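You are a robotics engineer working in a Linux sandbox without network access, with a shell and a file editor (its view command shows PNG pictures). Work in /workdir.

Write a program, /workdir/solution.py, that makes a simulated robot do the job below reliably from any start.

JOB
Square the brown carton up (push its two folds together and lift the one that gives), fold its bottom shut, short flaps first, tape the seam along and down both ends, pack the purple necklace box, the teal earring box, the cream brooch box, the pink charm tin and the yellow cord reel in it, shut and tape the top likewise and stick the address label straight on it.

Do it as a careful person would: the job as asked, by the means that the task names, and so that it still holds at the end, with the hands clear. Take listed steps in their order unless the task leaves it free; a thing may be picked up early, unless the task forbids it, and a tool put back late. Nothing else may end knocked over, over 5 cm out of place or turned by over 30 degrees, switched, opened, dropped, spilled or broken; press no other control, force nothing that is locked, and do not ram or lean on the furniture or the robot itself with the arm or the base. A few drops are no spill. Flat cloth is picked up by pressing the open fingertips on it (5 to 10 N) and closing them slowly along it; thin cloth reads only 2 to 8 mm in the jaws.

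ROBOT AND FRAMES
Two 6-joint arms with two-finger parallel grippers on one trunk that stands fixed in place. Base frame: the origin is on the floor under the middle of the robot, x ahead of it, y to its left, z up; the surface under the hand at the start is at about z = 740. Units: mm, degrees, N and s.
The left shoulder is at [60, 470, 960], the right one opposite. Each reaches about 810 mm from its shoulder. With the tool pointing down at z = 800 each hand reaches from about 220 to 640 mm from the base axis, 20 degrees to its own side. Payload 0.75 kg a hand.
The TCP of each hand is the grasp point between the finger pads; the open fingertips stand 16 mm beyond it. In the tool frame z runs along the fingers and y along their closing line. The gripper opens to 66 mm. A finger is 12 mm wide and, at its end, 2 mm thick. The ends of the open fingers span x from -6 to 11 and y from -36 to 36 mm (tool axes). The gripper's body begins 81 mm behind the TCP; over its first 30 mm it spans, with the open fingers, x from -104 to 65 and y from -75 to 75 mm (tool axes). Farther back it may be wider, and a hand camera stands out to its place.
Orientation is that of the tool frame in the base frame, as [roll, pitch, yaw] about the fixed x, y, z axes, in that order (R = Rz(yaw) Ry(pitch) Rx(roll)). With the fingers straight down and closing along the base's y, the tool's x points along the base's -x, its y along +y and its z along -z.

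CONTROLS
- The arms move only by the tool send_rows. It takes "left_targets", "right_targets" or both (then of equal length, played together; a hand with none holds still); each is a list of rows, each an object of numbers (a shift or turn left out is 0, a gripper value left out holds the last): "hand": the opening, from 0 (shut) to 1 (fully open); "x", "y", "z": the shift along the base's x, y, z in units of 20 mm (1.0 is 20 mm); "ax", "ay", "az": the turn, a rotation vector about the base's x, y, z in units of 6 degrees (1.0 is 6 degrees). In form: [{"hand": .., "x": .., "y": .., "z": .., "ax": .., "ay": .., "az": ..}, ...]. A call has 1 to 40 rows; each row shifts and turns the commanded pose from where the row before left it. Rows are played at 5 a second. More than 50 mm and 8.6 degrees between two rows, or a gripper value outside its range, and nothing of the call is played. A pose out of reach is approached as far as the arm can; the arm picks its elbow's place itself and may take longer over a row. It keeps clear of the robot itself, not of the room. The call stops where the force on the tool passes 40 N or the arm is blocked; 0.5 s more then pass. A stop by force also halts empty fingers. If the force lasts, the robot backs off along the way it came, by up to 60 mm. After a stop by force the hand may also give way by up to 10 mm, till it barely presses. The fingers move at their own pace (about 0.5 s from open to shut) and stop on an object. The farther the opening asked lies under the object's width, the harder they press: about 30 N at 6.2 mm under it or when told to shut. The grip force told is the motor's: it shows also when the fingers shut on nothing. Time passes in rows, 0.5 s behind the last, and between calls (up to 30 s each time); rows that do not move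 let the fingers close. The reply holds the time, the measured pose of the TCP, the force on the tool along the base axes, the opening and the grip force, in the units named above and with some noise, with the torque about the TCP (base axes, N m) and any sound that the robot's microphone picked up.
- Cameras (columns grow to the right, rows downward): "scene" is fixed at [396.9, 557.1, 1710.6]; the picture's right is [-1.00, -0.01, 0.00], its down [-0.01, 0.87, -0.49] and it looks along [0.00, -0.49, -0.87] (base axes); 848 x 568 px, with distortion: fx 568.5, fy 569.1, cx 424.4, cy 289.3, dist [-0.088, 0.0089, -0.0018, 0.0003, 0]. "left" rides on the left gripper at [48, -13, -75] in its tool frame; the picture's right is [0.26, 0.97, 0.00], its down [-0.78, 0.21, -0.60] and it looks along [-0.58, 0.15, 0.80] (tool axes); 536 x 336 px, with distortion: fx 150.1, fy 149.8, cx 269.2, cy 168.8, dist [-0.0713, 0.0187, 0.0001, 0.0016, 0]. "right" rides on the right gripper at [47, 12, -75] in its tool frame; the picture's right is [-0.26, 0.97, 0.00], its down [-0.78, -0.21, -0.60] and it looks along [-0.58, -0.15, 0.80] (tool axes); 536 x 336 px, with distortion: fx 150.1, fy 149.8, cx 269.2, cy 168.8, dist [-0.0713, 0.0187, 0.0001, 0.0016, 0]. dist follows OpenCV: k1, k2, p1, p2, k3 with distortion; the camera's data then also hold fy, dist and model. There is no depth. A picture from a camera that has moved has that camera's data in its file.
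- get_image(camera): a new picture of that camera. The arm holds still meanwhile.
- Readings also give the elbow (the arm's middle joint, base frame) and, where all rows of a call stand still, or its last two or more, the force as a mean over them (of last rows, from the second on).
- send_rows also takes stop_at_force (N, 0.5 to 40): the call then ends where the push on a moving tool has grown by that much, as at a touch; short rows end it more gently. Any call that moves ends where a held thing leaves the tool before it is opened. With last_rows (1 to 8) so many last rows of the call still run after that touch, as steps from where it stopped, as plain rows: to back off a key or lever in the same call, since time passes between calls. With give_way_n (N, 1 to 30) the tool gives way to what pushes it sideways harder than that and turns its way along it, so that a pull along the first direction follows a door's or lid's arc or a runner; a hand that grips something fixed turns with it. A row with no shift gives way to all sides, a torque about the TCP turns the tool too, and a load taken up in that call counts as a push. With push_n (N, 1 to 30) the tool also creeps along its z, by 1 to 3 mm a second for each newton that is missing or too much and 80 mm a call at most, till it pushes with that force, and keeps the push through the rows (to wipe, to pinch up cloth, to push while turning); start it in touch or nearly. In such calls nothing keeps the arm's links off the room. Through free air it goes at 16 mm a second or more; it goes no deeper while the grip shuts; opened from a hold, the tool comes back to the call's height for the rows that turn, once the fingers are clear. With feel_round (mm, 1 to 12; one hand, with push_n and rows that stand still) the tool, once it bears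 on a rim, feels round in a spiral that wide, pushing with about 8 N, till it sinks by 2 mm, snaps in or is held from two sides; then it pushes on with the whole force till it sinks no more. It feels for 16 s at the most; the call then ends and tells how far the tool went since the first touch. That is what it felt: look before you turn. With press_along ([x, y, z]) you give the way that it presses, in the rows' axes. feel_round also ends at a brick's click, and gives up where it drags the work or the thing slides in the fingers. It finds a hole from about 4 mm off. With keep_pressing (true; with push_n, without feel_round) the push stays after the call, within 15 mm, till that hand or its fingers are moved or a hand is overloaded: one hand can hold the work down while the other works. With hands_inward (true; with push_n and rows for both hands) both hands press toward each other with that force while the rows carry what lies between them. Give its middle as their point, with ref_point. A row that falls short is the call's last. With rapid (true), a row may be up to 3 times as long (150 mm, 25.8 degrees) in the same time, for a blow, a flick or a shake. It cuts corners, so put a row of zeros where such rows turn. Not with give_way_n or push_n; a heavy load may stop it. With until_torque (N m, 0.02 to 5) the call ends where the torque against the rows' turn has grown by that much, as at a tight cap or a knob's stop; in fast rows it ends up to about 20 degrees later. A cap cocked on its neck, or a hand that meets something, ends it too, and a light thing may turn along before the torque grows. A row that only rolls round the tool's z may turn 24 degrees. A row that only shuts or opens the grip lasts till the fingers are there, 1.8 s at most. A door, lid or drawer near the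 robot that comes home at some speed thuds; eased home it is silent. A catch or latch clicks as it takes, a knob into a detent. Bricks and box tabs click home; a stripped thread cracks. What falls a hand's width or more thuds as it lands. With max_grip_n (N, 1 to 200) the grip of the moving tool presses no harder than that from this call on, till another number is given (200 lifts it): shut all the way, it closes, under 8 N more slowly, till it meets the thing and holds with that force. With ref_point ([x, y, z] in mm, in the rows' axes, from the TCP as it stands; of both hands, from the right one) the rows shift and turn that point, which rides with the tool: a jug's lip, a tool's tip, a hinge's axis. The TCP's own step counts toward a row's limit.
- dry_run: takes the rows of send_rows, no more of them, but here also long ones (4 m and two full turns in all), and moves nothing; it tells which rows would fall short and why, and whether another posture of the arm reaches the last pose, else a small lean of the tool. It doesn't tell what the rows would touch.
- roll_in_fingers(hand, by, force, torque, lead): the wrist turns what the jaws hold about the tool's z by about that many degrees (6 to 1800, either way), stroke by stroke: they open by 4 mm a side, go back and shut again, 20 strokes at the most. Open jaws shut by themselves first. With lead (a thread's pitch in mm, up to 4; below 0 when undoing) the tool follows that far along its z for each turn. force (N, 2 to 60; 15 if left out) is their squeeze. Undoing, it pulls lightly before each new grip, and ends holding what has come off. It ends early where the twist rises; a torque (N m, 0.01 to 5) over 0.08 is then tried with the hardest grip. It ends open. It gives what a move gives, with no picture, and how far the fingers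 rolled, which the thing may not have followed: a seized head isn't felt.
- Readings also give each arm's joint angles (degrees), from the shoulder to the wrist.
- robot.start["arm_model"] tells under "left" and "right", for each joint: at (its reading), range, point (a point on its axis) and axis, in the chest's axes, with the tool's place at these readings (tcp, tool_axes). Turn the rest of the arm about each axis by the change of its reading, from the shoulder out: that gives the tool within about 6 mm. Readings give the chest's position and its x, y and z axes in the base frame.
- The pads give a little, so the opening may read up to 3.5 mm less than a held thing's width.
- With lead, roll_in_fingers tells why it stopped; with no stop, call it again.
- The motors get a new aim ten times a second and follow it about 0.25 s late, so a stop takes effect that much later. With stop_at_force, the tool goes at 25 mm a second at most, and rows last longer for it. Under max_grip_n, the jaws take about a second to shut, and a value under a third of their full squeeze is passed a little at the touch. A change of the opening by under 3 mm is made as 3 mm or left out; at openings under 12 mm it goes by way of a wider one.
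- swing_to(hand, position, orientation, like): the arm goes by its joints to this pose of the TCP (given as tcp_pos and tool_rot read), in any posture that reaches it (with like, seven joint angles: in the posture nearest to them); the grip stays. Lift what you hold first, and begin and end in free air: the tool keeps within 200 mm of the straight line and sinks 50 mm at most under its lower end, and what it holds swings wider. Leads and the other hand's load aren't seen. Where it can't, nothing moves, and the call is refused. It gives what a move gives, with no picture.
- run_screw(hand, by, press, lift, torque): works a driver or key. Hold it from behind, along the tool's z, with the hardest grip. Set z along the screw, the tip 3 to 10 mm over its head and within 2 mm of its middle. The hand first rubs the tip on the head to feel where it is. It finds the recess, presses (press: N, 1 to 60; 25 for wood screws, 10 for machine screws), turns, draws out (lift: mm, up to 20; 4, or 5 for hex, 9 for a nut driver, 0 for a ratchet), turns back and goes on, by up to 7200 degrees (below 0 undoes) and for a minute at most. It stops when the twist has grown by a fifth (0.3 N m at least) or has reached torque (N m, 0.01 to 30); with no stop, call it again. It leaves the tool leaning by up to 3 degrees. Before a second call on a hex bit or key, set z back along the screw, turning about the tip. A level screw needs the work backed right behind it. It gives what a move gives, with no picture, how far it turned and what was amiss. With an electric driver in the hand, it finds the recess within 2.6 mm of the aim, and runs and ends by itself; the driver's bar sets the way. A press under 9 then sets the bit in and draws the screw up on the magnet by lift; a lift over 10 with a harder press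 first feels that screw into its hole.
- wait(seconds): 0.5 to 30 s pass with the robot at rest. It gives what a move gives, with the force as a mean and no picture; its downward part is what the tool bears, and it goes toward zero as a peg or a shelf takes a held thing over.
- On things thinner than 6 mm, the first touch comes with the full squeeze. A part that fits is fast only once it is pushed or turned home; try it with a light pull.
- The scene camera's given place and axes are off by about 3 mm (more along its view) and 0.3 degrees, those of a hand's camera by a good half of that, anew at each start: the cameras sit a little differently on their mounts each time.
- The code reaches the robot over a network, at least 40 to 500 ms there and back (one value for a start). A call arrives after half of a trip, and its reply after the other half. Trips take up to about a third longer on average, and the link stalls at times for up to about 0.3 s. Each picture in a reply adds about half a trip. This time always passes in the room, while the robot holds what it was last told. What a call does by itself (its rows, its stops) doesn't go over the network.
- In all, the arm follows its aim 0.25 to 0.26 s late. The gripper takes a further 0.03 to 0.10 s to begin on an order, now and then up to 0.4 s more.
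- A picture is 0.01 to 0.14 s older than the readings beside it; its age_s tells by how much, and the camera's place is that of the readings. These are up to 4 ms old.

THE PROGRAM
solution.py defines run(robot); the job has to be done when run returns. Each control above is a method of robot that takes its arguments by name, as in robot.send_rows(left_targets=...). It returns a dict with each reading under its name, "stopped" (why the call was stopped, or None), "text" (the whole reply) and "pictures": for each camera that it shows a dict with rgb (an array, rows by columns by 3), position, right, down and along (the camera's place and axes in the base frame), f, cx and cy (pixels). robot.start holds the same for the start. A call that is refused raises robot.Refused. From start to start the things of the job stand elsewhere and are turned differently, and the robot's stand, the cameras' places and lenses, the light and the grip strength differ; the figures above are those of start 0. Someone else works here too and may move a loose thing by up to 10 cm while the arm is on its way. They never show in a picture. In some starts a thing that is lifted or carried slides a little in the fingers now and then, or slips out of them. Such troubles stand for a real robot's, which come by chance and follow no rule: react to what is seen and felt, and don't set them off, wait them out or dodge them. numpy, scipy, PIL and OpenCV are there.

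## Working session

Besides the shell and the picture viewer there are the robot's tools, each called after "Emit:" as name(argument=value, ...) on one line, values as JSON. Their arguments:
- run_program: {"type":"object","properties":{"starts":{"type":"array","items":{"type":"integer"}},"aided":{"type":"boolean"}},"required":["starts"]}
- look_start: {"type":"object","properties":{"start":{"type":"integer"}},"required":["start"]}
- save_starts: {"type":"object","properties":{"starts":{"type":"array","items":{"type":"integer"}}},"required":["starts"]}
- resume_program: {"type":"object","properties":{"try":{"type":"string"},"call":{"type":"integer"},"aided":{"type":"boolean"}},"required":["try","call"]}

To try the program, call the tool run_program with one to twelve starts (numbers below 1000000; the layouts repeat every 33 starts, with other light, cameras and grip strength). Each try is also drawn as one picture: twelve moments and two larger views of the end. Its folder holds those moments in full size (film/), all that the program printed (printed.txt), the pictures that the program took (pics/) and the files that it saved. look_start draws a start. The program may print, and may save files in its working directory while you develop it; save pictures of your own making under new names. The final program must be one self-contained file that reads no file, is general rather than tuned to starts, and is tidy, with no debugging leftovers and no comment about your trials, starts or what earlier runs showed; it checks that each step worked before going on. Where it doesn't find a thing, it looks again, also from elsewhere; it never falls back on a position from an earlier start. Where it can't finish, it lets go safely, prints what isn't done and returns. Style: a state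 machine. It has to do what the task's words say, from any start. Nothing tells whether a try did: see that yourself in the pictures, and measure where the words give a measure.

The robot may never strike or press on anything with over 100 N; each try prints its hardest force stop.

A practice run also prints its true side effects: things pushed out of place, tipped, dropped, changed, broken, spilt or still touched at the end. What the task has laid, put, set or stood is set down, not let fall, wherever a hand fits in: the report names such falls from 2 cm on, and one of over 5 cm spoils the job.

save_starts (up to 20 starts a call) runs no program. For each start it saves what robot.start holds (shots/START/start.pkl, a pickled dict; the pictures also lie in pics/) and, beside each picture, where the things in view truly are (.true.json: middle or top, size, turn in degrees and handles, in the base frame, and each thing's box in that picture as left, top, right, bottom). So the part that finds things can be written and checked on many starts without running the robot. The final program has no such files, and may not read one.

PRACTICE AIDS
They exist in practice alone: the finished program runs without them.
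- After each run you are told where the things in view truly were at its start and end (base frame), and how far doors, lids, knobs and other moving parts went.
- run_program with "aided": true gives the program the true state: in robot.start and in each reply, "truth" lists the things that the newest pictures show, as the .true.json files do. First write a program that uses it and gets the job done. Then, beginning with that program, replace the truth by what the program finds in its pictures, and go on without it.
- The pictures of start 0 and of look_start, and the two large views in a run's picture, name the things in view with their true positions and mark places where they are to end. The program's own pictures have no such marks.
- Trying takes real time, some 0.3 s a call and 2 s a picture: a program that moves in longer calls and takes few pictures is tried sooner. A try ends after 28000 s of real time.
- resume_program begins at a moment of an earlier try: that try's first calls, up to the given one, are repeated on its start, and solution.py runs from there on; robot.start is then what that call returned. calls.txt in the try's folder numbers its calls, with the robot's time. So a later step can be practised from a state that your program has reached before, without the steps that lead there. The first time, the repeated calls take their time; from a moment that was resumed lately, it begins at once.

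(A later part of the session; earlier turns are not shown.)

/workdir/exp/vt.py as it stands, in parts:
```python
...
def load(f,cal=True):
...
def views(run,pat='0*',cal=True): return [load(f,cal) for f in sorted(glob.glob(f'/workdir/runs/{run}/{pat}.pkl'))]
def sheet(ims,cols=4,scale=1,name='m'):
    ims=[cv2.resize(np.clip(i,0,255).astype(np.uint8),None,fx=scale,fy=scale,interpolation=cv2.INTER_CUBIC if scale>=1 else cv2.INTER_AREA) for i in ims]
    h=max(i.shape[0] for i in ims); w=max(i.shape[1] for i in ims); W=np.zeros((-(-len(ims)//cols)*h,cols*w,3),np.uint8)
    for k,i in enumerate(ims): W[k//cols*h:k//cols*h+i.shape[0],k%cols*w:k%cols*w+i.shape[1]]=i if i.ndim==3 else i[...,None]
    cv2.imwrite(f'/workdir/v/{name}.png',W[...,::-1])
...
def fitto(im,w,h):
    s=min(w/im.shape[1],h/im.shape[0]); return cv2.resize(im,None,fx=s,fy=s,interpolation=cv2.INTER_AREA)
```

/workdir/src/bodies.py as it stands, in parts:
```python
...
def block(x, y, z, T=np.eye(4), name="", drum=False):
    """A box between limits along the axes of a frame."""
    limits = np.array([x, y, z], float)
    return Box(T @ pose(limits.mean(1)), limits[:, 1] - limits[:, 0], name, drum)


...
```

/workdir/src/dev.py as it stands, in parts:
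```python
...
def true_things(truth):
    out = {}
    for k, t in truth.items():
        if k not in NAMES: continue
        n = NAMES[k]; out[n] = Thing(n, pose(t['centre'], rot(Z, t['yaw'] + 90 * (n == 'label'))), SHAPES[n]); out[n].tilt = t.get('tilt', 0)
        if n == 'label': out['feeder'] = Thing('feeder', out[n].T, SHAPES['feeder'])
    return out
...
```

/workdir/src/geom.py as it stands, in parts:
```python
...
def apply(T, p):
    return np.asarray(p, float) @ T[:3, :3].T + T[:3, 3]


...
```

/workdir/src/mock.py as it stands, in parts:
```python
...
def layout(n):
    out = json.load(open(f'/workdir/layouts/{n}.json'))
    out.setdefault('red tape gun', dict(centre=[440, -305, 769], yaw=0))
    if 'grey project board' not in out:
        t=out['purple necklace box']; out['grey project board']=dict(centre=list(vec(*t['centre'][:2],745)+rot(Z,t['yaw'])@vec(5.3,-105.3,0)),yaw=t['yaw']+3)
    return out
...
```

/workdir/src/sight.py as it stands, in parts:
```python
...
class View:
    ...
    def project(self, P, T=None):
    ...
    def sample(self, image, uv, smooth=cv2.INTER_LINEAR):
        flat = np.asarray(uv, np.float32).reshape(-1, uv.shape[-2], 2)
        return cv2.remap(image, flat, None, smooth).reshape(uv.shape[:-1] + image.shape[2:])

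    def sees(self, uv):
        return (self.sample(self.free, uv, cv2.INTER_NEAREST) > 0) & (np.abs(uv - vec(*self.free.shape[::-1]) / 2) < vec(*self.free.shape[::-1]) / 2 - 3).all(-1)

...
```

```bash
cd /workdir/src; cat dev.py mock.py; cat ../solution.py; cat ../exp/vt.py
```

```text
"""Development helpers: resumable state, truth, printing."""
import pickle, os, time, json, sys, traceback
from job import *
from scipy.optimize import least_squares
np.set_printoptions(precision=1, suppress=True, linewidth=200, legacy='1.25')
NAMES = {'purple necklace box':'necklace box','teal earring box':'earring box','cream brooch box':'brooch box','pink charm tin':'charm tin','yellow cord reel':'cord reel','grey project board':'board','red tape gun':'gun','address label':'label'}
fm = lambda v, m='%.0f': ','.join(m % x for x in np.ravel(v))
def key(r):
    return '/workdir/states/%s_%s_%s.pkl' % (r['t'], '_'.join(map(str, r['left_tcp_pos'])), '_'.join(map(str, r['right_tcp_pos'])))
def nearest(r):
    want = np.array([r['t'], *r['left_tcp_pos'], *r['right_tcp_pos']]); c = []
    for f in os.listdir('/workdir/states'):
        d = np.abs(np.array(f[:-4].split('_'), float) - want)
        if d[0] < 0.35 and d[1:].max() < 1.2: c.append((round(d[0], 1) + (d[1:].max() > 0.55), -os.path.getmtime('/workdir/states/' + f), f))
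    return '/workdir/states/' + min(c)[2]
def txt(a):
    if isinstance(a, dict): return '{' + ' '.join(f'{str(k)[:1]}:{txt(v)}' for k, v in a.items()) + '}'
    if isinstance(a, np.ndarray): return fm(a, '%.1f')
    if isinstance(a, float): return '%.1f' % a
    return str(a)
class Bot(Mover):
    n = 0
    def __getstate__(s): return {k: v for k, v in s.__dict__.items() if k not in ('robot', 'reply')}
    def call(s, name, **kw):
        s.n += 1
        if not hasattr(s, 'heard'): s.heard = collections.Counter()
        r = super().call(name, **kw)
        for l in r['text'].split('\n'):
            if 'heard' in l and 'rip' not in l: print(f'    [{s.n}]', l)
        return r
    def play(s, *a, **kw):
        r = super().play(*a, **kw)
        if r: print(f'    [{s.n}] STOP', r[:400 if 'FULL' in os.environ else 90])
        return r
    def show(s, tag='', hands='lr'):
        out = f'  [{s.n}] {tag}'
        for h in SIDE:
            if h[0] not in hands: continue
            a = s.arm[h]; T = a.at; G = a.goal
            out += f' | {h[0].upper()} p={fm(T[:3,3])} e={fm(T[:3,3]-G[:3,3])} r={fm(to_rotvec(T[:3,:3]@G[:3,:3].T))} F={fm(a.force)} j={a.jaws:.0f}'
        print(out)
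def gun_true(t, prior):
    c = np.array(t['centre']); h = np.array(t['handles'][0]) - c
    def res(v):
        R = from_rotvec(v) @ prior[:3, :3]
        return np.r_[R @ vec(-93.2, -17, 0) - h, np.degrees(np.arccos(np.clip(R[2, 2], -1, 1))) - t['tilt'], wrap(heading(R[:, 0]) - t['yaw']) * np.hypot(*R[:2, 0]), v * 0.05]
    return pose(c, from_rotvec(least_squares(res, vec(.1, .1, .1)).x) @ prior[:3, :3])
def carton_true(truth, guess=None):
    if guess is None:
        t = truth['brown carton']; A = rot(Z, t['yaw'] + 180) @ X; guess = Carton(pose(t['centre'], np.column_stack([A, Z, np.cross(A, Z)])))
    c = guess.copy(); T0 = c.T; obs = []
    for k, t in truth.items():
        if not k.startswith('brown carton') or 'inside' in k: continue
        w = k.split()[2:]
        if not w: obs.append(('wall', 'front', t))
        elif w[1] == 'wall':
            obs.append(('wall', w[0], t)); c.corner = t['now'] if w[0] != 'back' else 180 - t['now']
        else:
            e = TOP if w[1] == 'top' else BOTTOM; c.flaps[e, w[0]] = t['now']; obs.append((e, w[0], t))
    if not obs: return c
    def res(v):
        c.T = pose(T0[:3, 3] + v[:3], from_rotvec(v[3:]) @ T0[:3, :3]); r = [v * 0.003]
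        for e, w, t in obs:
            if e == 'wall': r.append(c.wall(w)[:3, 3] - t['centre'])
            else:
                F = c.flap(e, w); r += [F[:3, 3] - t['pivot'], apply(F, Z * FLAP / 2) - t['centre'], 60 * np.cross(F[:3, 0], t['axis'])]
        return np.concatenate(r)
    s = least_squares(res, np.ones(6) * 0.01); r = res(s.x); c.err = np.abs(r[6:]).max()
    return c
def ctxt(c): return f'c={fm(c.T[:3,3])} x={fm(c.T[:3,0],"%.2f")} z={fm(c.T[:3,2],"%.2f")} th={c.corner:.1f} B={fm([c.flaps[BOTTOM,w] for w in WALLS])} T={fm([c.flaps[TOP,w] for w in WALLS])}'
def true_things(truth):
    out = {}
    for k, t in truth.items():
        if k not in NAMES: continue
        n = NAMES[k]; out[n] = Thing(n, pose(t['centre'], rot(Z, t['yaw'] + 90 * (n == 'label'))), SHAPES[n]); out[n].tilt = t.get('tilt', 0)
        if n == 'label': out['feeder'] = Thing('feeder', out[n].T, SHAPES['feeder'])
    return out
class TrueEyes:
    def __init__(s, hands): s.hands = hands; s.things = hands.room.things; s.truth = {}; s.all = {}; s.errors = {c: np.zeros(6) for c in ('left', 'right', 'scene')}
    def look(s, *cams, name=None):
        s.truth = {}; out = []
        if set(cams) != {'scene'}: s.hands.call('wait', seconds=0.5)
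        for cam in cams:
            r = s.hands.call('get_image', camera=cam); p = r['pictures'][cam]
            s.truth.update({t['name']: t for t in r.get('truth', [])})
            nm = f'{s.hands.n:04d}{cam[0]}_{s.job.state}'
            cv2.imwrite(nm + '.png', p['rgb'][..., ::-1])
            pickle.dump(dict(pic={k: v for k, v in p.items() if k != 'rgb'}, truth=r.get('truth'), arm=s.hands.arm, things=s.things, error=s.errors[cam], why=sys._getframe(1).f_code.co_name), open(nm + '.pkl', 'wb'))
            out.append(View(cam, p, s.hands.arm, s.errors[cam]))
        s.all.update(s.truth)
        return out
    def survey(s, views):
        offsets, s.errors = calibrate(views)
        for h in SIDE: s.hands.arm[h].offsets = offsets[h]
        pickle.dump((offsets, s.errors), open('cal.pkl', 'wb')); json.dump(s.all, open('layout.json', 'w'))
        print('grip', [s.hands.arm[h].squeeze for h in SIDE])
        s.things.update(true_things(s.all)); s.things['carton'] = carton_true(s.all)
    def carton(s, cams=('scene', 'left', 'right'), name=None, keep=True):
        s.look(*(cams if keep else ('scene',)))
        was = s.things['carton']; c = carton_true(s.truth, was); d = gap(was.T, c.T)
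        if keep: s.things['carton'] = c
        print(f'    [{s.hands.n}] {name or ""}', ctxt(c), 'off %.0f/%.0f' % d)
        return c
    def thing(s, name, side):
        s.look('scene', side); t = true_things(s.truth)
        if name in t:
            if gap(s.things[name].T, t[name].T)[0] > 15: print('    MOVED', name, fm(s.things[name].T[:3, 3]), fm(t[name].T[:3, 3]))
            s.things[name].T = t[name].T
            if name == 'label': s.things['feeder'].T = t[name].T
        else: print('    unseen', name)
        return s.things[name]
    def label(s, place=None, cams=('scene', 'right')):
        s.look(*cams); t = s.truth.get('address label'); a = s.hands.arm['right']
        if not t: print('    no label'); return
        F = inv(s.things['label'].T if place is None else place)
        print(f'    [{s.hands.n}] label', fm(apply(F, t['centre'])), 'yaw %.0f' % wrap(t['yaw'] + 90 + heading(F[:3, 0])), 'tilt', t['tilt'], 'z', fm(np.array(t['foot_top_z']) + F[2, 3]), 'tip', fm(apply(F @ a.at, TIP)), 'j', a.jaws, {k: v for k, v in t.items() if k not in ('name', 'box', 'centre', 'yaw', 'tilt', 'foot_top_z', 'size')})
    def held(s, side, cams=None, name=None, keep=True):
        arm = s.hands.arm[side]; s.look(*(cams or ('scene', 'left', 'right'))); t = s.truth; was = arm.at @ arm.hold
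        if arm.load.name == 'gun':
            if 'red tape gun' not in t: print('    no gun'); return
            G = gun_true(t['red tape gun'], was); d = inv(was) @ G; S = seam_frame(s.things['carton']); L = inv(S) @ G
            print(f'    [{s.hands.n}] {name or ""} gun off', fm(to_rotvec(d[:3, :3])), fm(d[:3, 3]), 'roller', fm(apply(L, ROLLER)), 'slant %.0f' % (np.degrees(np.arctan2(L[0, 0], L[2, 0])) % 360), 'axis', fm(L[[0, 2], 2] * 57.3), 'j=%.0f' % arm.jaws)
            if keep: arm.hold = inv(arm.at) @ G
def note(s, *a): print(f'    [{s.hands.n}]', *map(txt, a))
Job.note = note
def mark(job):
    """makes a moment that can be resumed"""
    if job.state == 'check': return
    job.hands.play({'left': [(job.arm['left'].aimed, job.arm['left'].push)]}, {})
    pickle.dump(job, open(key(job.hands.reply), 'wb'))
    print(f'[{job.hands.n}] t={job.hands.reply["t"]:.0f} {job.state}')
def begin(robot):
    if robot.start['t'] > 0:
        job = pickle.load(open(nearest(robot.start), 'rb')); job.hands.robot = robot; job.hands.reply = robot.start
        return job
    hands = Bot(robot)
    job = Job(hands, TrueEyes(hands)); job.eyes.job = job
    return job
def drive(job, until=()):
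    try:
        while job.state and job.state not in until and job.state != 'give_up':
            job.step(); mark(job)
    except Exception:
        print(traceback.format_exc()[-700:]); return False
    return True
CAMS = dict(left=([48, -13, -75], [[0.26, 0.97, 0], [-0.78, 0.21, -0.6], [-0.58, 0.15, 0.8]]), right=([47, 12, -75], [[-0.26, 0.97, 0], [-0.78, -0.21, -0.6], [-0.58, -0.15, 0.8]]))
def camera_pose(h, p, target, up=Z, low=22):
    """tool pose with the camera at p, the target `low` degrees above the picture's middle"""
    u, _, vt = np.linalg.svd(np.column_stack(CAMS[h][1])); C = u @ vt @ rot(X, low)
    a = unit(target - p); d = unit(-up + a * (up @ a)); W = np.column_stack([np.cross(d, a), d, a])
    return place(CAMS[h][0], p, W @ C.T)
"""A kinematic stand-in for the robot, to check reach and clearance offline."""
from dev import *
class MockHands(Mover):
    n = 0; rows = 0
    def __init__(s, start):
        s.robot = None; s.reply = dict(start, text=''); s.arm = {side: Arm(side, start) for side in SIDE}; s.room = Room(s.arm); s.worst = {}; s.heard = collections.Counter()
    def play(s, joints, jaws, lag=1.0, **o):
        for side, v in jaws.items(): s.arm[side].opening = v
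        s.n += 1; s.rows += len(next(iter(joints.values()))) + 3
        for side, run in joints.items():
            a = s.arm[side]; Q = np.array([q for q, p in run])
            s.keep('ease ' + side[0], s.room.ease(side, Q))
            s.keep('jump ' + side[0], 40 - np.abs(np.diff(np.vstack([a.aimed, Q]), axis=0)).max())
            names = {}
            for b in s.room.boxes(('carton', 'table')): names.setdefault(b.name, []).append(b)
            s.keep('self ' + side[0], s.room.clearance(side, Q, []).min())
            for n, bs in names.items(): s.keep(n + ' ' + side[0], s.room.clearance(side, Q, bs, most=20).min() if s.room.clearance(side, Q, [], most=20).min() >= 20 else 99)
            o = other(side); Qo = [q for q, p in joints[o]] if o in joints else [s.arm[o].aimed] * len(Q)
            s.keep('arms', min(s.room.clearance(side, Q[i], body(s.arm[o], Qo[i]))[0] for i in range(0, len(Q), 2)))
        for side, run in joints.items():
            a = s.arm[side]; a.aimed = run[-1][0].copy(); a.q = a.aimed.copy(); a.raw = forward(side, a.q)[0]; a.push = run[-1][1]
            a.jaws = a.opening; a.lost = False
        s.heard.update(rip=3, snap=1)
    def touch(s, way, most, left=None, right=None, **o): return s.move(left=left, right=right) or True
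    def keep(s, k, v): s.worst[k] = min(s.worst.get(k, 99), v)
    def show(s, *a, **k): pass
class MockEyes:
    def __init__(s, hands, truth): s.hands = hands; s.things = hands.room.things; s.truth = truth
    def look(s, *a): return []
    def label(s, *a): pass
    def survey(s, views): s.things.update(true_things(s.truth)); s.things['carton'] = carton_true(s.truth)
    def carton(s, *a, **k): return s.things['carton']
    def thing(s, name, side): return s.things[name]
    def held(s, *a, **k): pass
def layout(n):
    out = json.load(open(f'/workdir/layouts/{n}.json'))
    out.setdefault('red tape gun', dict(centre=[440, -305, 769], yaw=0))
    if 'grey project board' not in out:
        t=out['purple necklace box']; out['grey project board']=dict(centre=list(vec(*t['centre'][:2],745)+rot(Z,t['yaw'])@vec(5.3,-105.3,0)),yaw=t['yaw']+3)
    return out
def mock(n, until=('finish',), verbose=True, limit=8):
    hands = MockHands(pickle.load(open(f'/workdir/shots/{n}/start.pkl', 'rb'))); job = Job(hands, MockEyes(hands, layout(n))); job.note = (lambda *a: print('     ', *map(txt, a))) if 'NOTE' in os.environ else lambda *a: None
    seen = collections.Counter()
    while job.state and job.state not in until:
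        hands.worst = {}; st = job.state; t = time.time(); r0 = hands.rows
        try: job.state = getattr(job, st)()
        except Trouble as e: print(n, st, 'TROUBLE', e); break
        seen[st] += 1
        if st != 'check' and seen[st] > 7: print(n, st, 'LOOP'); break
        bad = {k: round(v) for k, v in hands.worst.items() if v < (limit if k[:4] != 'ease' else 2) and not (st == 'pack' and k[:-2] in GOODS and v > -11) and k[:-2] not in dict(fetch_gun=['gun'], fetch_label=['label', 'feeder']).get(st, ())}
        if verbose or bad: print(n, st, bad, '%.1fs cpu, %.0f s' % (time.time() - t, (hands.rows - r0) / 5) if verbose else '')
    return job
if __name__ == '__main__':
    for n in eval(sys.argv[1]): mock(n, sys.argv[2].split(',') if len(sys.argv) > 2 else ('finish',), len(sys.argv) > 3)
import sys; sys.path[:0]=['/workdir/src','/workdir/exp']
from dev import *
def run(robot):
    out=sys.stdout; sys.stdout=open('log.txt','w',buffering=1)
    j=begin(robot); drive(j,('finish',))
    sys.stdout=out; print(j.state, j.taped, len(j.packed))
import sys,glob; sys.path[:0]=['/workdir/src','/workdir/exp']
from dev import *
from sight import *
from edges import *
import __main__
def load(f,cal=True):
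    d=pickle.load(open(f,'rb')); cam={'s':'scene','l':'left','r':'right'}[os.path.basename(f)[4]]
    if 'rgb' not in d['pic']: d['pic']['rgb']=cv2.imread(f[:-4]+'.png')[...,::-1]
    e=d.get('error',np.zeros(6)); c=os.path.dirname(f)+'/cal.pkl'
    if cal and os.path.exists(c):
        o,E=pickle.load(open(c,'rb')); e=E[cam]
        for h in SIDE: d['arm'][h].offsets=o[h]
    v=View(cam,d['pic'],d['arm'],e); v.name=os.path.basename(f)[:-4]; v.d=d; v.truth={t['name']:t for t in d['truth'] or []}
    return v
def views(run,pat='0*',cal=True): return [load(f,cal) for f in sorted(glob.glob(f'/workdir/runs/{run}/{pat}.pkl'))]
def sheet(ims,cols=4,scale=1,name='m'):
    ims=[cv2.resize(np.clip(i,0,255).astype(np.uint8),None,fx=scale,fy=scale,interpolation=cv2.INTER_CUBIC if scale>=1 else cv2.INTER_AREA) for i in ims]
    h=max(i.shape[0] for i in ims); w=max(i.shape[1] for i in ims); W=np.zeros((-(-len(ims)//cols)*h,cols*w,3),np.uint8)
    for k,i in enumerate(ims): W[k//cols*h:k//cols*h+i.shape[0],k%cols*w:k%cols*w+i.shape[1]]=i if i.ndim==3 else i[...,None]
    cv2.imwrite(f'/workdir/v/{name}.png',W[...,::-1])
def masked(v):
    im=v.rgb.copy(); im[v.free==0]=im[v.free==0]*0.8+[0,50,0]; return im
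def overlay(v,boxes,others=(),scale=3,step=4,crop=True,color=(0,255,0),im=None,pad=15):
    im=cv2.resize(v.rgb,None,fx=scale,fy=scale,interpolation=cv2.INTER_CUBIC) if im is None else im
    P=np.vstack([apply(b.T,unit_edges(tuple(np.round(2*b.half/step).astype(int)),b.drum)[:8*int(np.round(2*b.half/step).sum()) if not b.drum else 6*int(np.round(2*b.half[0]/step)),0]*b.half) for b in boxes]); hid=np.any([b.hides(v.T[:3,3],P) for b in list(boxes)+list(others)],0)
    uv=v.project(P[~hid]) if (~hid).any() else np.zeros((0,2))
    uv=uv[v.sees(uv[None])[0]] if len(uv) else uv
    for p in (uv+0.5)*scale-0.5: cv2.circle(im,(int(round(p[0])),int(round(p[1]))),0 if scale<3 else 1,color,-1)
    if crop and len(uv):
        a=np.maximum((uv.min(0)-pad)*scale,0).astype(int); b=((uv.max(0)+pad)*scale).astype(int); im=im[a[1]:b[1],a[0]:b[0]]
    return im
def fitto(im,w,h):
    s=min(w/im.shape[1],h/im.shape[0]); return cv2.resize(im,None,fx=s,fy=s,interpolation=cv2.INTER_AREA)
```

```bash
cd /workdir; ls runs/091_start0/*.png | sed 's/.*\///; s/.png//' | tr '\n' ' '; echo; grep -v "roll\|^    \[.*label" runs/091_start0/log.txt | cut -c1-170 | head -120; ls exp; cat exp/h5.py exp/h7.py
```

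```text
0004l_survey 0005r_survey 0008l_survey 0009r_survey 0012l_survey 0013r_survey 0014s_survey 0017l_survey 0018r_survey 0021l_survey 0022r_survey 0025l_survey 0026r_survey 0029l_survey 0030r_survey 0033l_survey 0034r_survey 0035s_survey 0038l_survey 0039r_survey 0042l_survey 0043r_survey 0046s_check 0047l_check 0048r_check 0052s_make_room 0053l_make_room 0054r_make_room 0061s_check 0062l_check 0063r_check 0067s_square 0068l_square 0069r_square 0091s_check 0092l_check 0093r_check 0097s_make_room 0098l_make_room 0099r_make_room 0106s_check 0107l_check 0108r_check 0112s_square 0113l_square 0114r_square 0143s_check 0144l_check 0145r_check 0149s_stand_up 0150l_stand_up 0151r_stand_up 0161s_check 0162l_check 0163r_check 0168s_fold_short 0169l_fold_short 0170r_fold_short 0176s_fold_short 0183s_fold_short 0189s_fold_short 0195s_check 0196l_check 0197r_check 0201s_turn 0202l_turn 0203r_turn 0213s_check 0214l_check 0215r_check 0219s_fold_long 0220l_fold_long 0221r_fold_long 0229s_fold_long 0236s_fold_long 0242s_check 0243l_check 0244r_check 0249s_fetch_gun 0250r_fetch_gun 0264s_fetch_gun 0265l_fetch_gun 0266r_fetch_gun 0273s_hold_flaps 0274l_hold_flaps 0275r_hold_flaps 0279s_tape_far_end 0280l_tape_far_end 0281r_tape_far_end 0284s_tape_far_end 0287s_tape_far_end 0290s_tape_far_end 0291l_tape_far_end 0292r_tape_far_end 0304s_tape_seam 0305l_tape_seam 0306r_tape_seam 0314s_tape_near_end 0315l_tape_near_end 0316r_tape_near_end 0320s_tape_near_end 0325s_tape_near_end 0327s_tape_near_end 0335s_return_gun 0336l_return_gun 0337r_return_gun 0352s_return_gun 0353r_return_gun 0357s_check 0358l_check 0359r_check 0363s_flip 0364l_flip 0365r_flip 0376s_check 0377l_check 0378r_check 0383s_stand_upright 0384l_stand_upright 0385r_stand_upright 0394s_check 0395l_check 0396r_check 0401s_spread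 0402l_spread 0403r_spread 0409s_spread 0414s_check 0415l_check 0416r_check 0420s_pack 0421l_pack 0436s_pack 0437l_pack 0441s_check 0442l_check 0443r_check 0447s_pack 0448l_pack 0461s_pack 0462l_pack 0465s_check 0466l_check 0467r_check 0471s_pack 0472l_pack 0486s_pack 0487l_pack 0490s_check 0491l_check 0492r_check 0496s_pack 0497l_pack 0511s_pack 0512l_pack 0516s_check 0517l_check 0518r_check 0522s_pack 0523l_pack 0538s_pack 0539l_pack 0543s_check 0544l_check 0545r_check 0549s_fold_short 0550l_fold_short 0551r_fold_short 0558s_fold_short 0565s_fold_short 0571s_fold_short 0576s_check 0577l_check 0578r_check 0582s_fold_long 0583l_fold_long 0584r_fold_long 0591s_fold_long 0598s_fold_long 0604s_check 0605l_check 0606r_check 0612s_line_up 0613l_line_up 0614r_line_up 0623s_check 0624l_check 0625r_check 0630s_fetch_gun 0631r_fetch_gun 0645s_fetch_gun 0646l_fetch_gun 0647r_fetch_gun 0654s_hold_flaps 0655l_hold_flaps 0656r_hold_flaps 0660s_tape_far_end 0661l_tape_far_end 0662r_tape_far_end 0665s_tape_far_end 0668s_tape_far_end 0671s_tape_far_end 0672l_tape_far_end 0673r_tape_far_end 0685s_tape_seam 0686l_tape_seam 0687r_tape_seam 0695s_tape_near_end 0696l_tape_near_end 0697r_tape_near_end 0701s_tape_near_end 0703s_tape_near_end 0711s_return_gun 0712l_return_gun 0713r_return_gun 0725s_return_gun 0726r_return_gun 0730s_check 0731l_check 0732r_check 0736s_fetch_label 0737r_fetch_label 0743s_fetch_label 0744r_fetch_label 0747s_fetch_label 0748r_fetch_label 0751s_fetch_label 0752r_fetch_label 0757s_lay_label 0758r_lay_label 0761s_lay_label 0762r_lay_label 0767s_lay_label 0768r_lay_label 0772s_lay_label 0773r_lay_label 0776s_lay_label 0777r_lay_label 0780s_lay_label 0781r_lay_label 0786s_lay_label 0787r_lay_label 0794s_stick_label 0795r_stick_label 0798s_stick_label 0799r_stick_label 0802s_stick_label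 0803r_stick_label 0822s_stick_label 0823l_stick_label 0826s_check 0827l_check 0828r_check film 
calibrated 3052 0.7282252556558221 [-0.9  0.   0.2  2.  -0.8  2.7] [-1.  -0.1  0.2  3.3 -1.6  1.7] [-1.   3.2 -0.9 -0.1  0.1  0.1] [ 1.9 -2.2 -0.2 -0.1  0.   0. ] [-0.5  
grip [23.2, 22.4]
    [48]  c=488,14,746 x=-0.04,1.00,0.00 z=1.00,0.04,-0.00 th=2.0 B=0,0,0,-0 T=0,0,0,-0 off 0/0
[49] t=122 make_room
    [49] ((7, 0), (7, 0)) 11.9
    [54]  c=488,14,746 x=-0.04,1.00,-0.00 z=1.00,0.04,-0.00 th=2.0 B=0,0,0,-0 T=0,0,0,-0 off 0/0
    [63]  c=449,-11,746 x=0.28,0.96,-0.00 z=0.96,-0.28,0.00 th=2.0 B=0,0,0,-0 T=0,0,0,-0 off 9/4
[64] t=145 square
    [69]  c=449,-11,746 x=0.28,0.96,0.00 z=0.96,-0.28,-0.00 th=2.0 B=0,0,0,-0 T=0,0,0,-0 off 0/0
    [77] {l:502.4,178.0,743.1 r:396.3,-197.8,748.2}
    [78] {l:503.4,171.2,745.7 r:397.1,-193.5,748.9}
    [79] {l:502.5,168.0,745.7 r:397.2,-192.0,746.6}
    [80] {l:502.6,166.6,745.7 r:398.1,-189.3,747.3}
    [81] {l:501.7,162.4,746.5 r:397.2,-187.7,747.2}
    [84] pinched {l:742.8 r:743.3} {l:475.7,136.9,753.7 r:388.9,-174.7,766.8}
square: a hand has slipped off its fold
[85] t=176 recover
    [93]  c=451,5,746 x=0.26,0.97,0.00 z=0.97,-0.26,0.00 th=2.0 B=0,0,0,-0 T=0,0,0,0 off 16/1
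[94] t=188 make_room
    [94] ((7, 0), (7, 0)) 12.7
    [99]  c=451,5,746 x=0.26,0.97,-0.00 z=0.97,-0.26,-0.00 th=2.0 B=0,0,0,-0 T=0,0,0,0 off 0/0
    [108]  c=444,-7,746 x=0.33,0.95,-0.00 z=0.95,-0.33,0.00 th=2.0 B=0,0,0,-0 T=0,0,0,0 off 6/1
[109] t=207 square
    [114]  c=444,-7,746 x=0.33,0.94,0.00 z=0.94,-0.33,-0.00 th=2.0 B=0,0,0,-0 T=0,0,0,0 off 0/0
    [121] {l:510.3,176.2,743.1 r:381.6,-191.5,747.8}
    [122] {l:509.9,174.6,743.3 r:382.5,-188.5,747.6}
    [123] {l:510.0,174.8,743.1 r:383.6,-186.0,747.4}
    [124] {l:510.5,174.2,743.2 r:385.0,-182.3,747.3}
    [125] {l:506.1,166.7,743.2 r:385.1,-181.2,747.1}
    [128] pinched {l:742.7 r:743.4} {l:496.3,167.5,743.3 r:375.5,-178.5,759.8}
    [129] 15 -1.3
    [130] 25 -1.5
    [131] 35 -1.2
    [132] 45 -1.5
    [133] 60 2.2
    [134] 80 3.5
    [135] 100 -0.7
    [145]  c=468,-70,819 x=0.00,1.00,0.00 z=1.00,-0.00,0.00 th=87.6 B=0,0,0,0 T=0,0,0,0 off 2/0
[146] t=279 stand_up
    [146] 350.0,-15.0,866.0 (22, 0) 13.2
    [151]  c=468,-70,819 x=0.00,1.00,0.00 z=1.00,-0.00,0.00 th=87.6 B=0,0,0,0 T=0,0,0,0 off 0/0
    [154] jaws [2.4, 2.4]
    [163]  c=343,-17,866 x=0.02,1.00,-0.00 z=-0.00,-0.00,-1.00 th=91.0 B=0,-0,0,-0 T=0,0,0,0 off 7/1
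[164] t=320 fold_short
    [164] [-4, -4] 4.0
    [170]  c=343,-17,866 x=0.02,1.00,0.00 z=0.00,0.00,-1.00 th=91.0 B=0,-0,0,-0 T=0,0,0,0 off 0/0
    [176]  c=343,-19,866 x=0.02,1.00,-0.00 z=0.00,-0.00,-1.00 th=92.1 B=0,82,-0,7 T=0,0,0,0 off 2/0
    [183]  c=342,-17,866 x=0.01,1.00,0.00 z=-0.00,0.00,-1.00 th=89.2 B=0,44,-0,82 T=0,0,0,0 off 1/0
    [189]  c=342,-18,866 x=0.01,1.00,-0.00 z=0.00,-0.00,-1.00 th=89.0 B=0,161,0,161 T=0,0,0,0 off 1/0
    [197]  c=343,-18,866 x=0.01,1.00,-0.00 z=0.00,-0.00,-1.00 th=89.0 B=0,97,-0,97 T=0,0,0,0 off 1/0
[198] t=408 turn
    [203]  c=342,-18,866 x=0.01,1.00,-0.00 z=-0.00,-0.00,-1.00 th=89.0 B=0,97,-0,97 T=1,0,0,0 off 0/0
    [215]  c=361,-43,866 x=-0.84,0.55,0.00 z=-0.00,-0.00,-1.00 th=87.4 B=0,96,-0,96 T=1,0,0,0 off 8/0
[216] t=436 fold_long
    [216] [-10, 0] 10.9
    [221]  c=361,-43,866 x=-0.84,0.55,-0.00 z=0.00,-0.00,-1.00 th=87.4 B=0,96,-0,96 T=1,0,0,0 off 0/0
    [229]  c=359,-46,866 x=-0.83,0.56,-0.00 z=0.00,-0.00,-1.00 th=87.8 B=2,96,90,96 T=2,0,1,0 off 4/1
    [236]  c=359,-43,867 x=-0.83,0.56,0.00 z=0.01,0.01,-1.00 th=87.4 B=90,96,51,96 T=7,0,1,0 off 2/1
    [244]  c=360,-42,866 x=-0.83,0.56,0.00 z=-0.00,0.00,-1.00 th=87.4 B=51,96,51,96 T=2,0,0,0 off 1/1
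[245] t=496 fetch_gun
[267] t=534 hold_flaps
    [275]  c=360,-41,867 x=-0.83,0.56,-0.00 z=0.00,-0.00,-1.00 th=87.4 B=90,96,90,96 T=2,0,0,0 off 1/0
[276] t=558 tape_far_end
[294] t=591 tape_seam
[311] t=638 tape_near_end
    [329] heard: snap
[331] t=678 return_gun
    [359]  c=360,-41,866 x=-0.83,0.56,0.00 z=-0.00,0.00,-1.00 th=87.4 B=90,96,90,96 T=2,0,0,0 off 1/0
[360] t=728 flip
    [360] (465, 0) 12.7 7.0
    [365]  c=360,-41,866 x=-0.83,0.56,0.00 z=-0.00,-0.00,-1.00 th=87.4 B=90,96,90,96 T=1,0,1,0 off 0/0
    [378]  c=456,-2,853 x=0.00,-0.05,1.00 z=-1.00,-0.00,0.00 th=87.4 B=90,96,90,96 T=0,0,1,0 off 10/3
[379] t=769 stand_upright
    [379] 360.0,20.0,792.2 (30, -55) 8.5
    [385]  c=456,-2,853 x=-0.00,-0.05,1.00 z=-1.00,-0.00,-0.00 th=87.4 B=90,95,90,96 T=0,0,1,0 off 0/0
    [387] jaws [2.4, 2.4]
    [396]  c=358,20,792 x=0.83,-0.56,-0.00 z=0.00,0.00,1.00 th=87.5 B=90,96,90,96 T=-1,0,1,0 off 2/1
[397] t=816 spread
    [403]  c=358,20,792 x=0.83,-0.56,0.00 z=-0.00,-0.00,1.00 th=87.5 B=90,96,90,96 T=-1,0,1,0 off 0/0
    [409]  c=354,16,792 x=0.82,-0.57,-0.00 z=0.00,-0.00,1.00 th=87.4 B=90,93,90,94 T=-114,0,-113,0 off 5/1
    [416]  c=355,16,792 x=0.82,-0.57,-0.00 z=0.00,0.00,1.00 th=87.4 B=90,96,90,96 T=-68,0,-67,0 off 5/1
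[417] t=863 pack
    [421] necklace box 0 0 1 8.9
  [427] picked | L p=354,326,840 e=-1,-1,-0 r=0,0,1 F=-1,-0,-10 j=49
  [432] down | L p=379,3,781 e=0,3,-3 r=0,0,0 F=-2,2,4 j=49
    [437] necklace box 22.0,0.9,-84.4 90.0
    [443]  c=355,16,792 x=0.82,-0.57,-0.00 z=0.00,0.00,1.00 th=87.4 B=90,96,90,96 T=-68,0,-67,0 off 0/0
[444] t=921 pack
    [448] earring box 0 0 -1 9.0
  [454] picked | L p=458,285,845 e=-1,-3,1 r=-0,-0,-0 F=-0,0,-8 j=44
  [457] down | L p=348,58,786 e=-2,-1,-2 r=1,0,0 F=1,-2,4 j=44
    [462] earring box -31.3,28.2,-81.4 -90.0
    [467]  c=355,16,792 x=0.82,-0.57,-0.00 z=0.00,0.00,1.00 th=87.4 B=90,96,90,96 T=-68,0,-67,0 off 0/0
[468] t=970 pack
    [472] brooch box 0 10 -1 6.8
  [479] picked | L p=453,377,843 e=2,-2,1 r=-0,-1,-0 F=-2,0,-9 j=48
  [482] down | L p=316,7,785 e=1,-2,-1 r=1,0,-0 F=4,-4,5 j=48
    [487] brooch box -28.8,-34.7,-82.4 -90.0
    [492]  c=355,16,792 x=0.82,-0.57,-0.00 z=0.00,0.00,1.00 th=87.4 B=90,96,90,96 T=-68,0,-67,0 off 0/0
[493] t=1021 pack
    [497] charm tin 0 0 1 20.7
  [503] picked | L p=558,295,847 e=-0,-1,1 r=-0,0,-0 F=-0,0,-9 j=47
  [507] down | L p=373,40,823 e=1,1,0 r=-0,-0,-0 F=2,-3,4 j=47
    [512] charm tin -1.7,29.4,-51.4 90.0
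    [518]  c=355,16,792 x=0.82,-0.57,-0.00 z=0.00,0.00,1.00 th=87.4 B=90,96,90,96 T=-68,0,-67,0 off 0/0
[519] t=1077 pack
    [523] cord reel 0 0 1 10.9
  [529] picked | L p=552,389,850 e=1,-1,2 r=-0,-0,-0 F=-2,-0,-9 j=45
  [534] down | L p=341,-7,827 e=2,-0,5 r=-0,-0,0 F=2,-5,5 j=45
    [539] cord reel -0.3,-28.2,-51.4 90.0
    [545]  c=355,16,792 x=0.82,-0.57,-0.00 z=0.00,0.00,1.00 th=87.4 B=90,96,90,96 T=-68,0,-67,0 off 0/0
[546] t=1131 fold_short
    [546] [4, 15] 6.2
    [551]  c=355,16,792 x=0.82,-0.57,0.00 z=0.00,0.00,1.00 th=87.4 B=90,90,90,90 T=-68,0,-67,0 off 0/0
    [558]  c=357,15,792 x=0.81,-0.58,-0.00 z=0.00,-0.00,1.00 th=87.5 B=90,90,90,90 T=-68,8,-67,82 off 2/1
    [565]  c=352,20,792 x=0.80,-0.59,-0.00 z=-0.00,-0.00,1.00 th=87.5 B=90,90,90,90 T=-67,83,-67,44 off 5/1
    [571]  c=353,20,792 x=0.81,-0.59,-0.00 z=0.00,0.00,1.00 th=87.4 B=90,90,90,90 T=-68,158,-67,158 off 4/1
    [578]  c=353,19,792 x=0.81,-0.59,-0.00 z=0.00,0.00,1.00 th=87.4 B=90,96,90,90 T=-67,95,-67,95 off 4/1
[579] t=1206 fold_long
    [579] [0, 0] 10.6
087_start0.pkl
087_start0_free.pkl
087_start13.pkl
087_start13_free.pkl
087_start4.pkl
087_start4_free.pkl
__pycache__
a4.py
a5.py
a6.py
a7.py
a8.py
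a9.py
b1.py
c1.py
c2.py
e1.py
e2.py
e3.py
e4.py
e5.py
e6.py
f1.py
g1.py
g2.py
g3.py
g4.py
g5.py
g6.py
g7.py
g8.py
h1.py
h2.py
h3.py
h4.py
h5.py
h6.py
h7.py
h8.py
hid.pkl
k1.py
k2.py
l1.py
l2.py
l3.py
lay.py
p1.py
p2.py
press.py
t1.py
t2.py
tp.py
vt.py
from vt import *
ims=[]
for run,z in (('091_start2',780),('091_start3',780),('091_start7',780)):
    V=views(run,'*survey'); P=block((200,900),(-680,560),(z,z)); L=[]
    for v in V:
        im,ok=v.rectified(P,2.0); 
        if ok.sum()<3000: continue
        g=im.mean(2); tab=np.median(im[ok&(g>np.median(g[ok]))],0)
        L.append(np.where(ok[...,None],im-tab,np.nan))
    m=np.nanmedian(L,0); ims.append(np.rot90(np.nan_to_num(np.exp(m))*[210,170,120],1)[:,::-1])
    ims.append(np.rot90((~np.isnan(np.array(L)[...,0])).sum(0)*15,1)[:,::-1])
sheet(ims,2,1.2)
from vt import *
import time
rng=np.random.default_rng(0)
for run in ('091_start0','091_start13','091_start7','091_start1','091_start2','091_start3'):
    V=views(run,'*survey'); truth=json.load(open(f'/workdir/runs/{run}/layout.json')); th=true_things(truth); th['carton']=carton_true(truth)
    out=run[4:]; t0=time.time()
    for name,t in th.items():
        if name in ('feeder',): continue
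        others=[b for n,o in th.items() if n!=name and not (name=='label' and n=='feeder') for b in o.boxes()]
        T0=slid(t.T,rng.uniform(-1,1,3)*[10,10,6])
        shape=(lambda x: t.copy(slid(T0,x)).boxes()) if name=='carton' else (lambda x:[p.moved(slid(T0,x)) for p in (t.parts[:3] if name=='gun' else t.parts)])
        f=fit(V,shape,(16,16,10),others,spacing=16 if name in('carton','board') else 10); T=slid(T0,f.x)
        out+=f' | {name[:5]} {fm(T[:2,3]-t.T[:2,3],"%.1f")},{heading((T[:3,:3]@t.T[:3,:3].T)[:,0])*(name[-3:] not in ("tin","eel")):.1f} {f.share:.2f}'
    print(out,'%.1fs'%(time.time()-t0))
    G=np.stack(np.meshgrid(np.arange(250,700,12.),np.arange(-660,520,12.),[740.]),-1).reshape(-1,3)
    if run[-2:] in('t0','t7'):
      for cam in SIDE:
        L=[]
        for v in V:
            if v.camera!=cam: continue
            uv=v.project(G); c=v.sample(v.log,uv[None])[0][v.sees(uv[None])[0]]; L.append(np.median(c[c.mean(1)>np.median(c.mean(1))],0))
        L=np.array(L); print('   ',cam,fm(L.mean(1),'%.2f'),'|',fm(L[:,0]-L[:,2],'%.2f'))
```

```bash
cd /workdir/exp; cat > i1.py <<'E'
from vt import *
ims=[]
for run,ns in (('091_start0',(46,143,195,242,414,576)),):
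  for n in ns:
    for k,c in enumerate('slr'):
        v=views(run,f'{n+k:04d}{c}*')[0]
        if c=='s':
            uv=v.project(vec(400,-20,800)).astype(int); im=v.rgb[max(uv[1]-110,0):uv[1]+110,max(uv[0]-175,0):uv[0]+175]; im=fitto(im,536,336)
        else: im=v.rgb
        ims.append(im)
sheet(ims,3,0.95)
E
python3 i1.py
```

```text
(no output)
```

View /workdir/v/m.png

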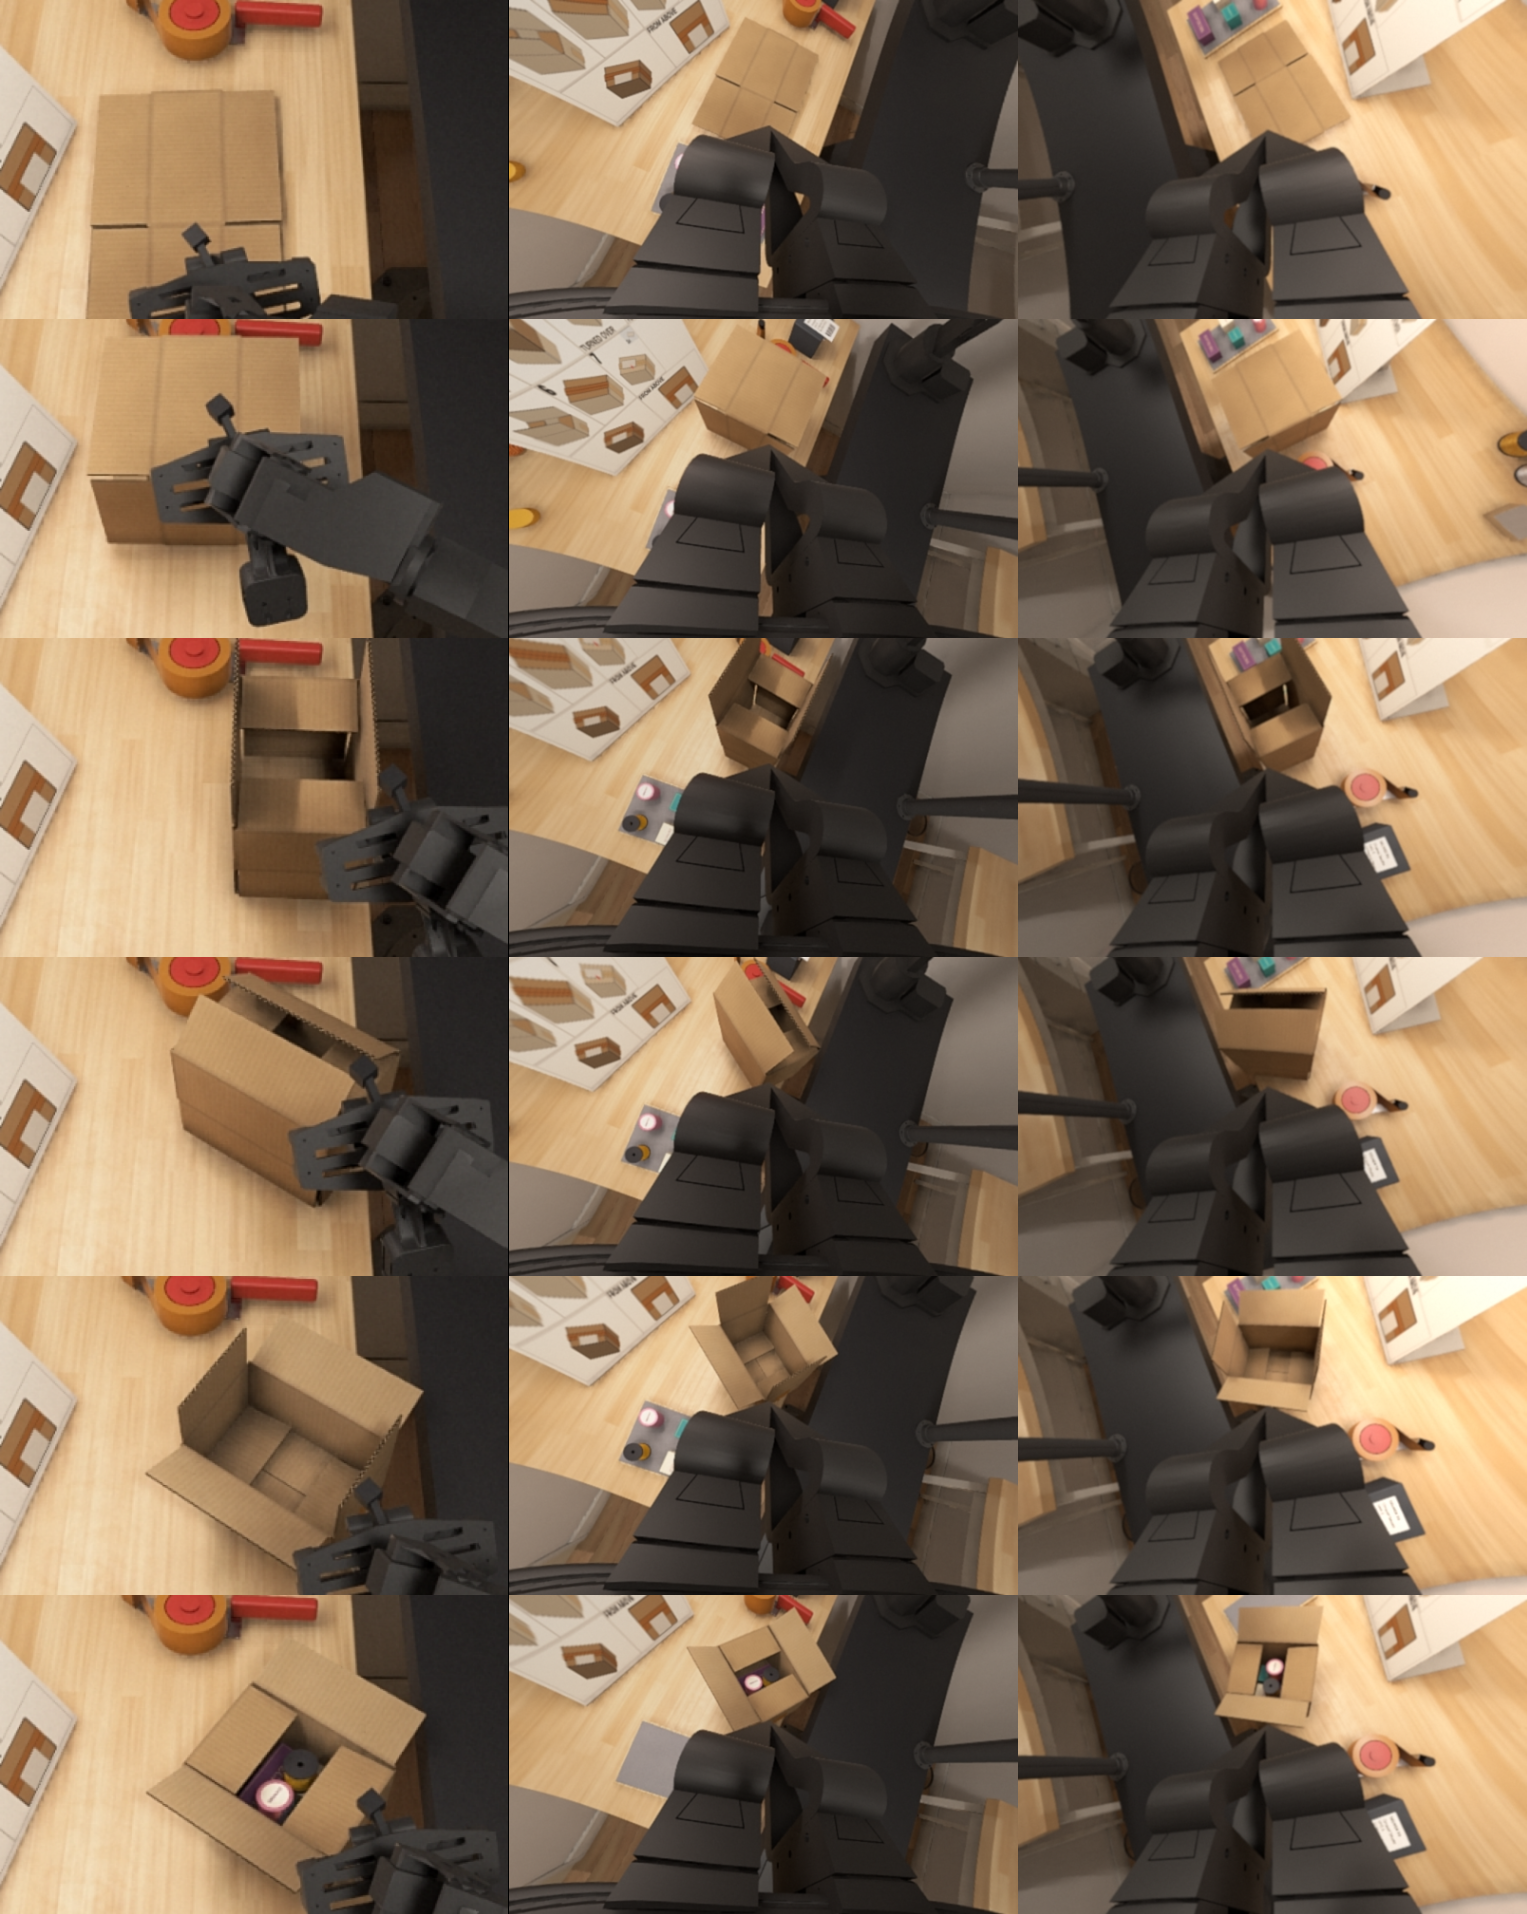

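```bash
cd /workdir/exp; grep -h "MOVED\|unseen" ../runs/09*/log.txt | head; cat > i2.py <<'E'
from vt import *
ims=[]
def ortho(V,P,cell):
    L=[]
    for v in V:
        G=np.stack(np.meshgrid(np.arange(250,700,12.),np.arange(-660,520,12.),[740.]),-1).reshape(-1,3); uv=v.project(G); c=v.sample(v.log,uv[None])[0][v.sees(uv[None])[0]]
        if len(c)<100: continue
        tab=np.median(c[c.mean(1)>np.median(c.mean(1))],0)
        size=np.ceil(2*P.half[:2]/cell).astype(int); Q=apply(P.T,np.dstack([*np.meshgrid(*map(np.arange,size)),np.zeros(size[::-1])])*cell-P.half*[1,1,0]); uv=v.project(Q)
        ok=v.sees(uv)&(np.minimum(*(np.linalg.norm(np.gradient(uv,axis=a),axis=-1) for a in (0,1)))/cell>0.35)
        L.append(np.where(ok[...,None],v.sample(v.log,uv)-tab,np.nan))
    return np.nan_to_num(np.exp(np.nanmedian(L,0)))*[210,170,120]
for run in ('091_start0','091_start3'):
    V=views(run,'*survey'); th=true_things(json.load(open(f'/workdir/runs/{run}/layout.json')))
    for n,w,h,z in (('board',110,160,37),('gun',170,80,27),('label',110,80,0)):
        im=ortho(V,block((-w,w),(-h,h),(z,z),th[n].T),0.8)[::-1]
        ims.append(np.rot90(im) if n=='board' else im)
sheet(ims,3,1.1)
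E
python3 i2.py 2>/dev/null
```

```text
    MOVED brooch box 326,12,758 520,279,766
    MOVED cord reel 356,-0,799 339,21,769
```

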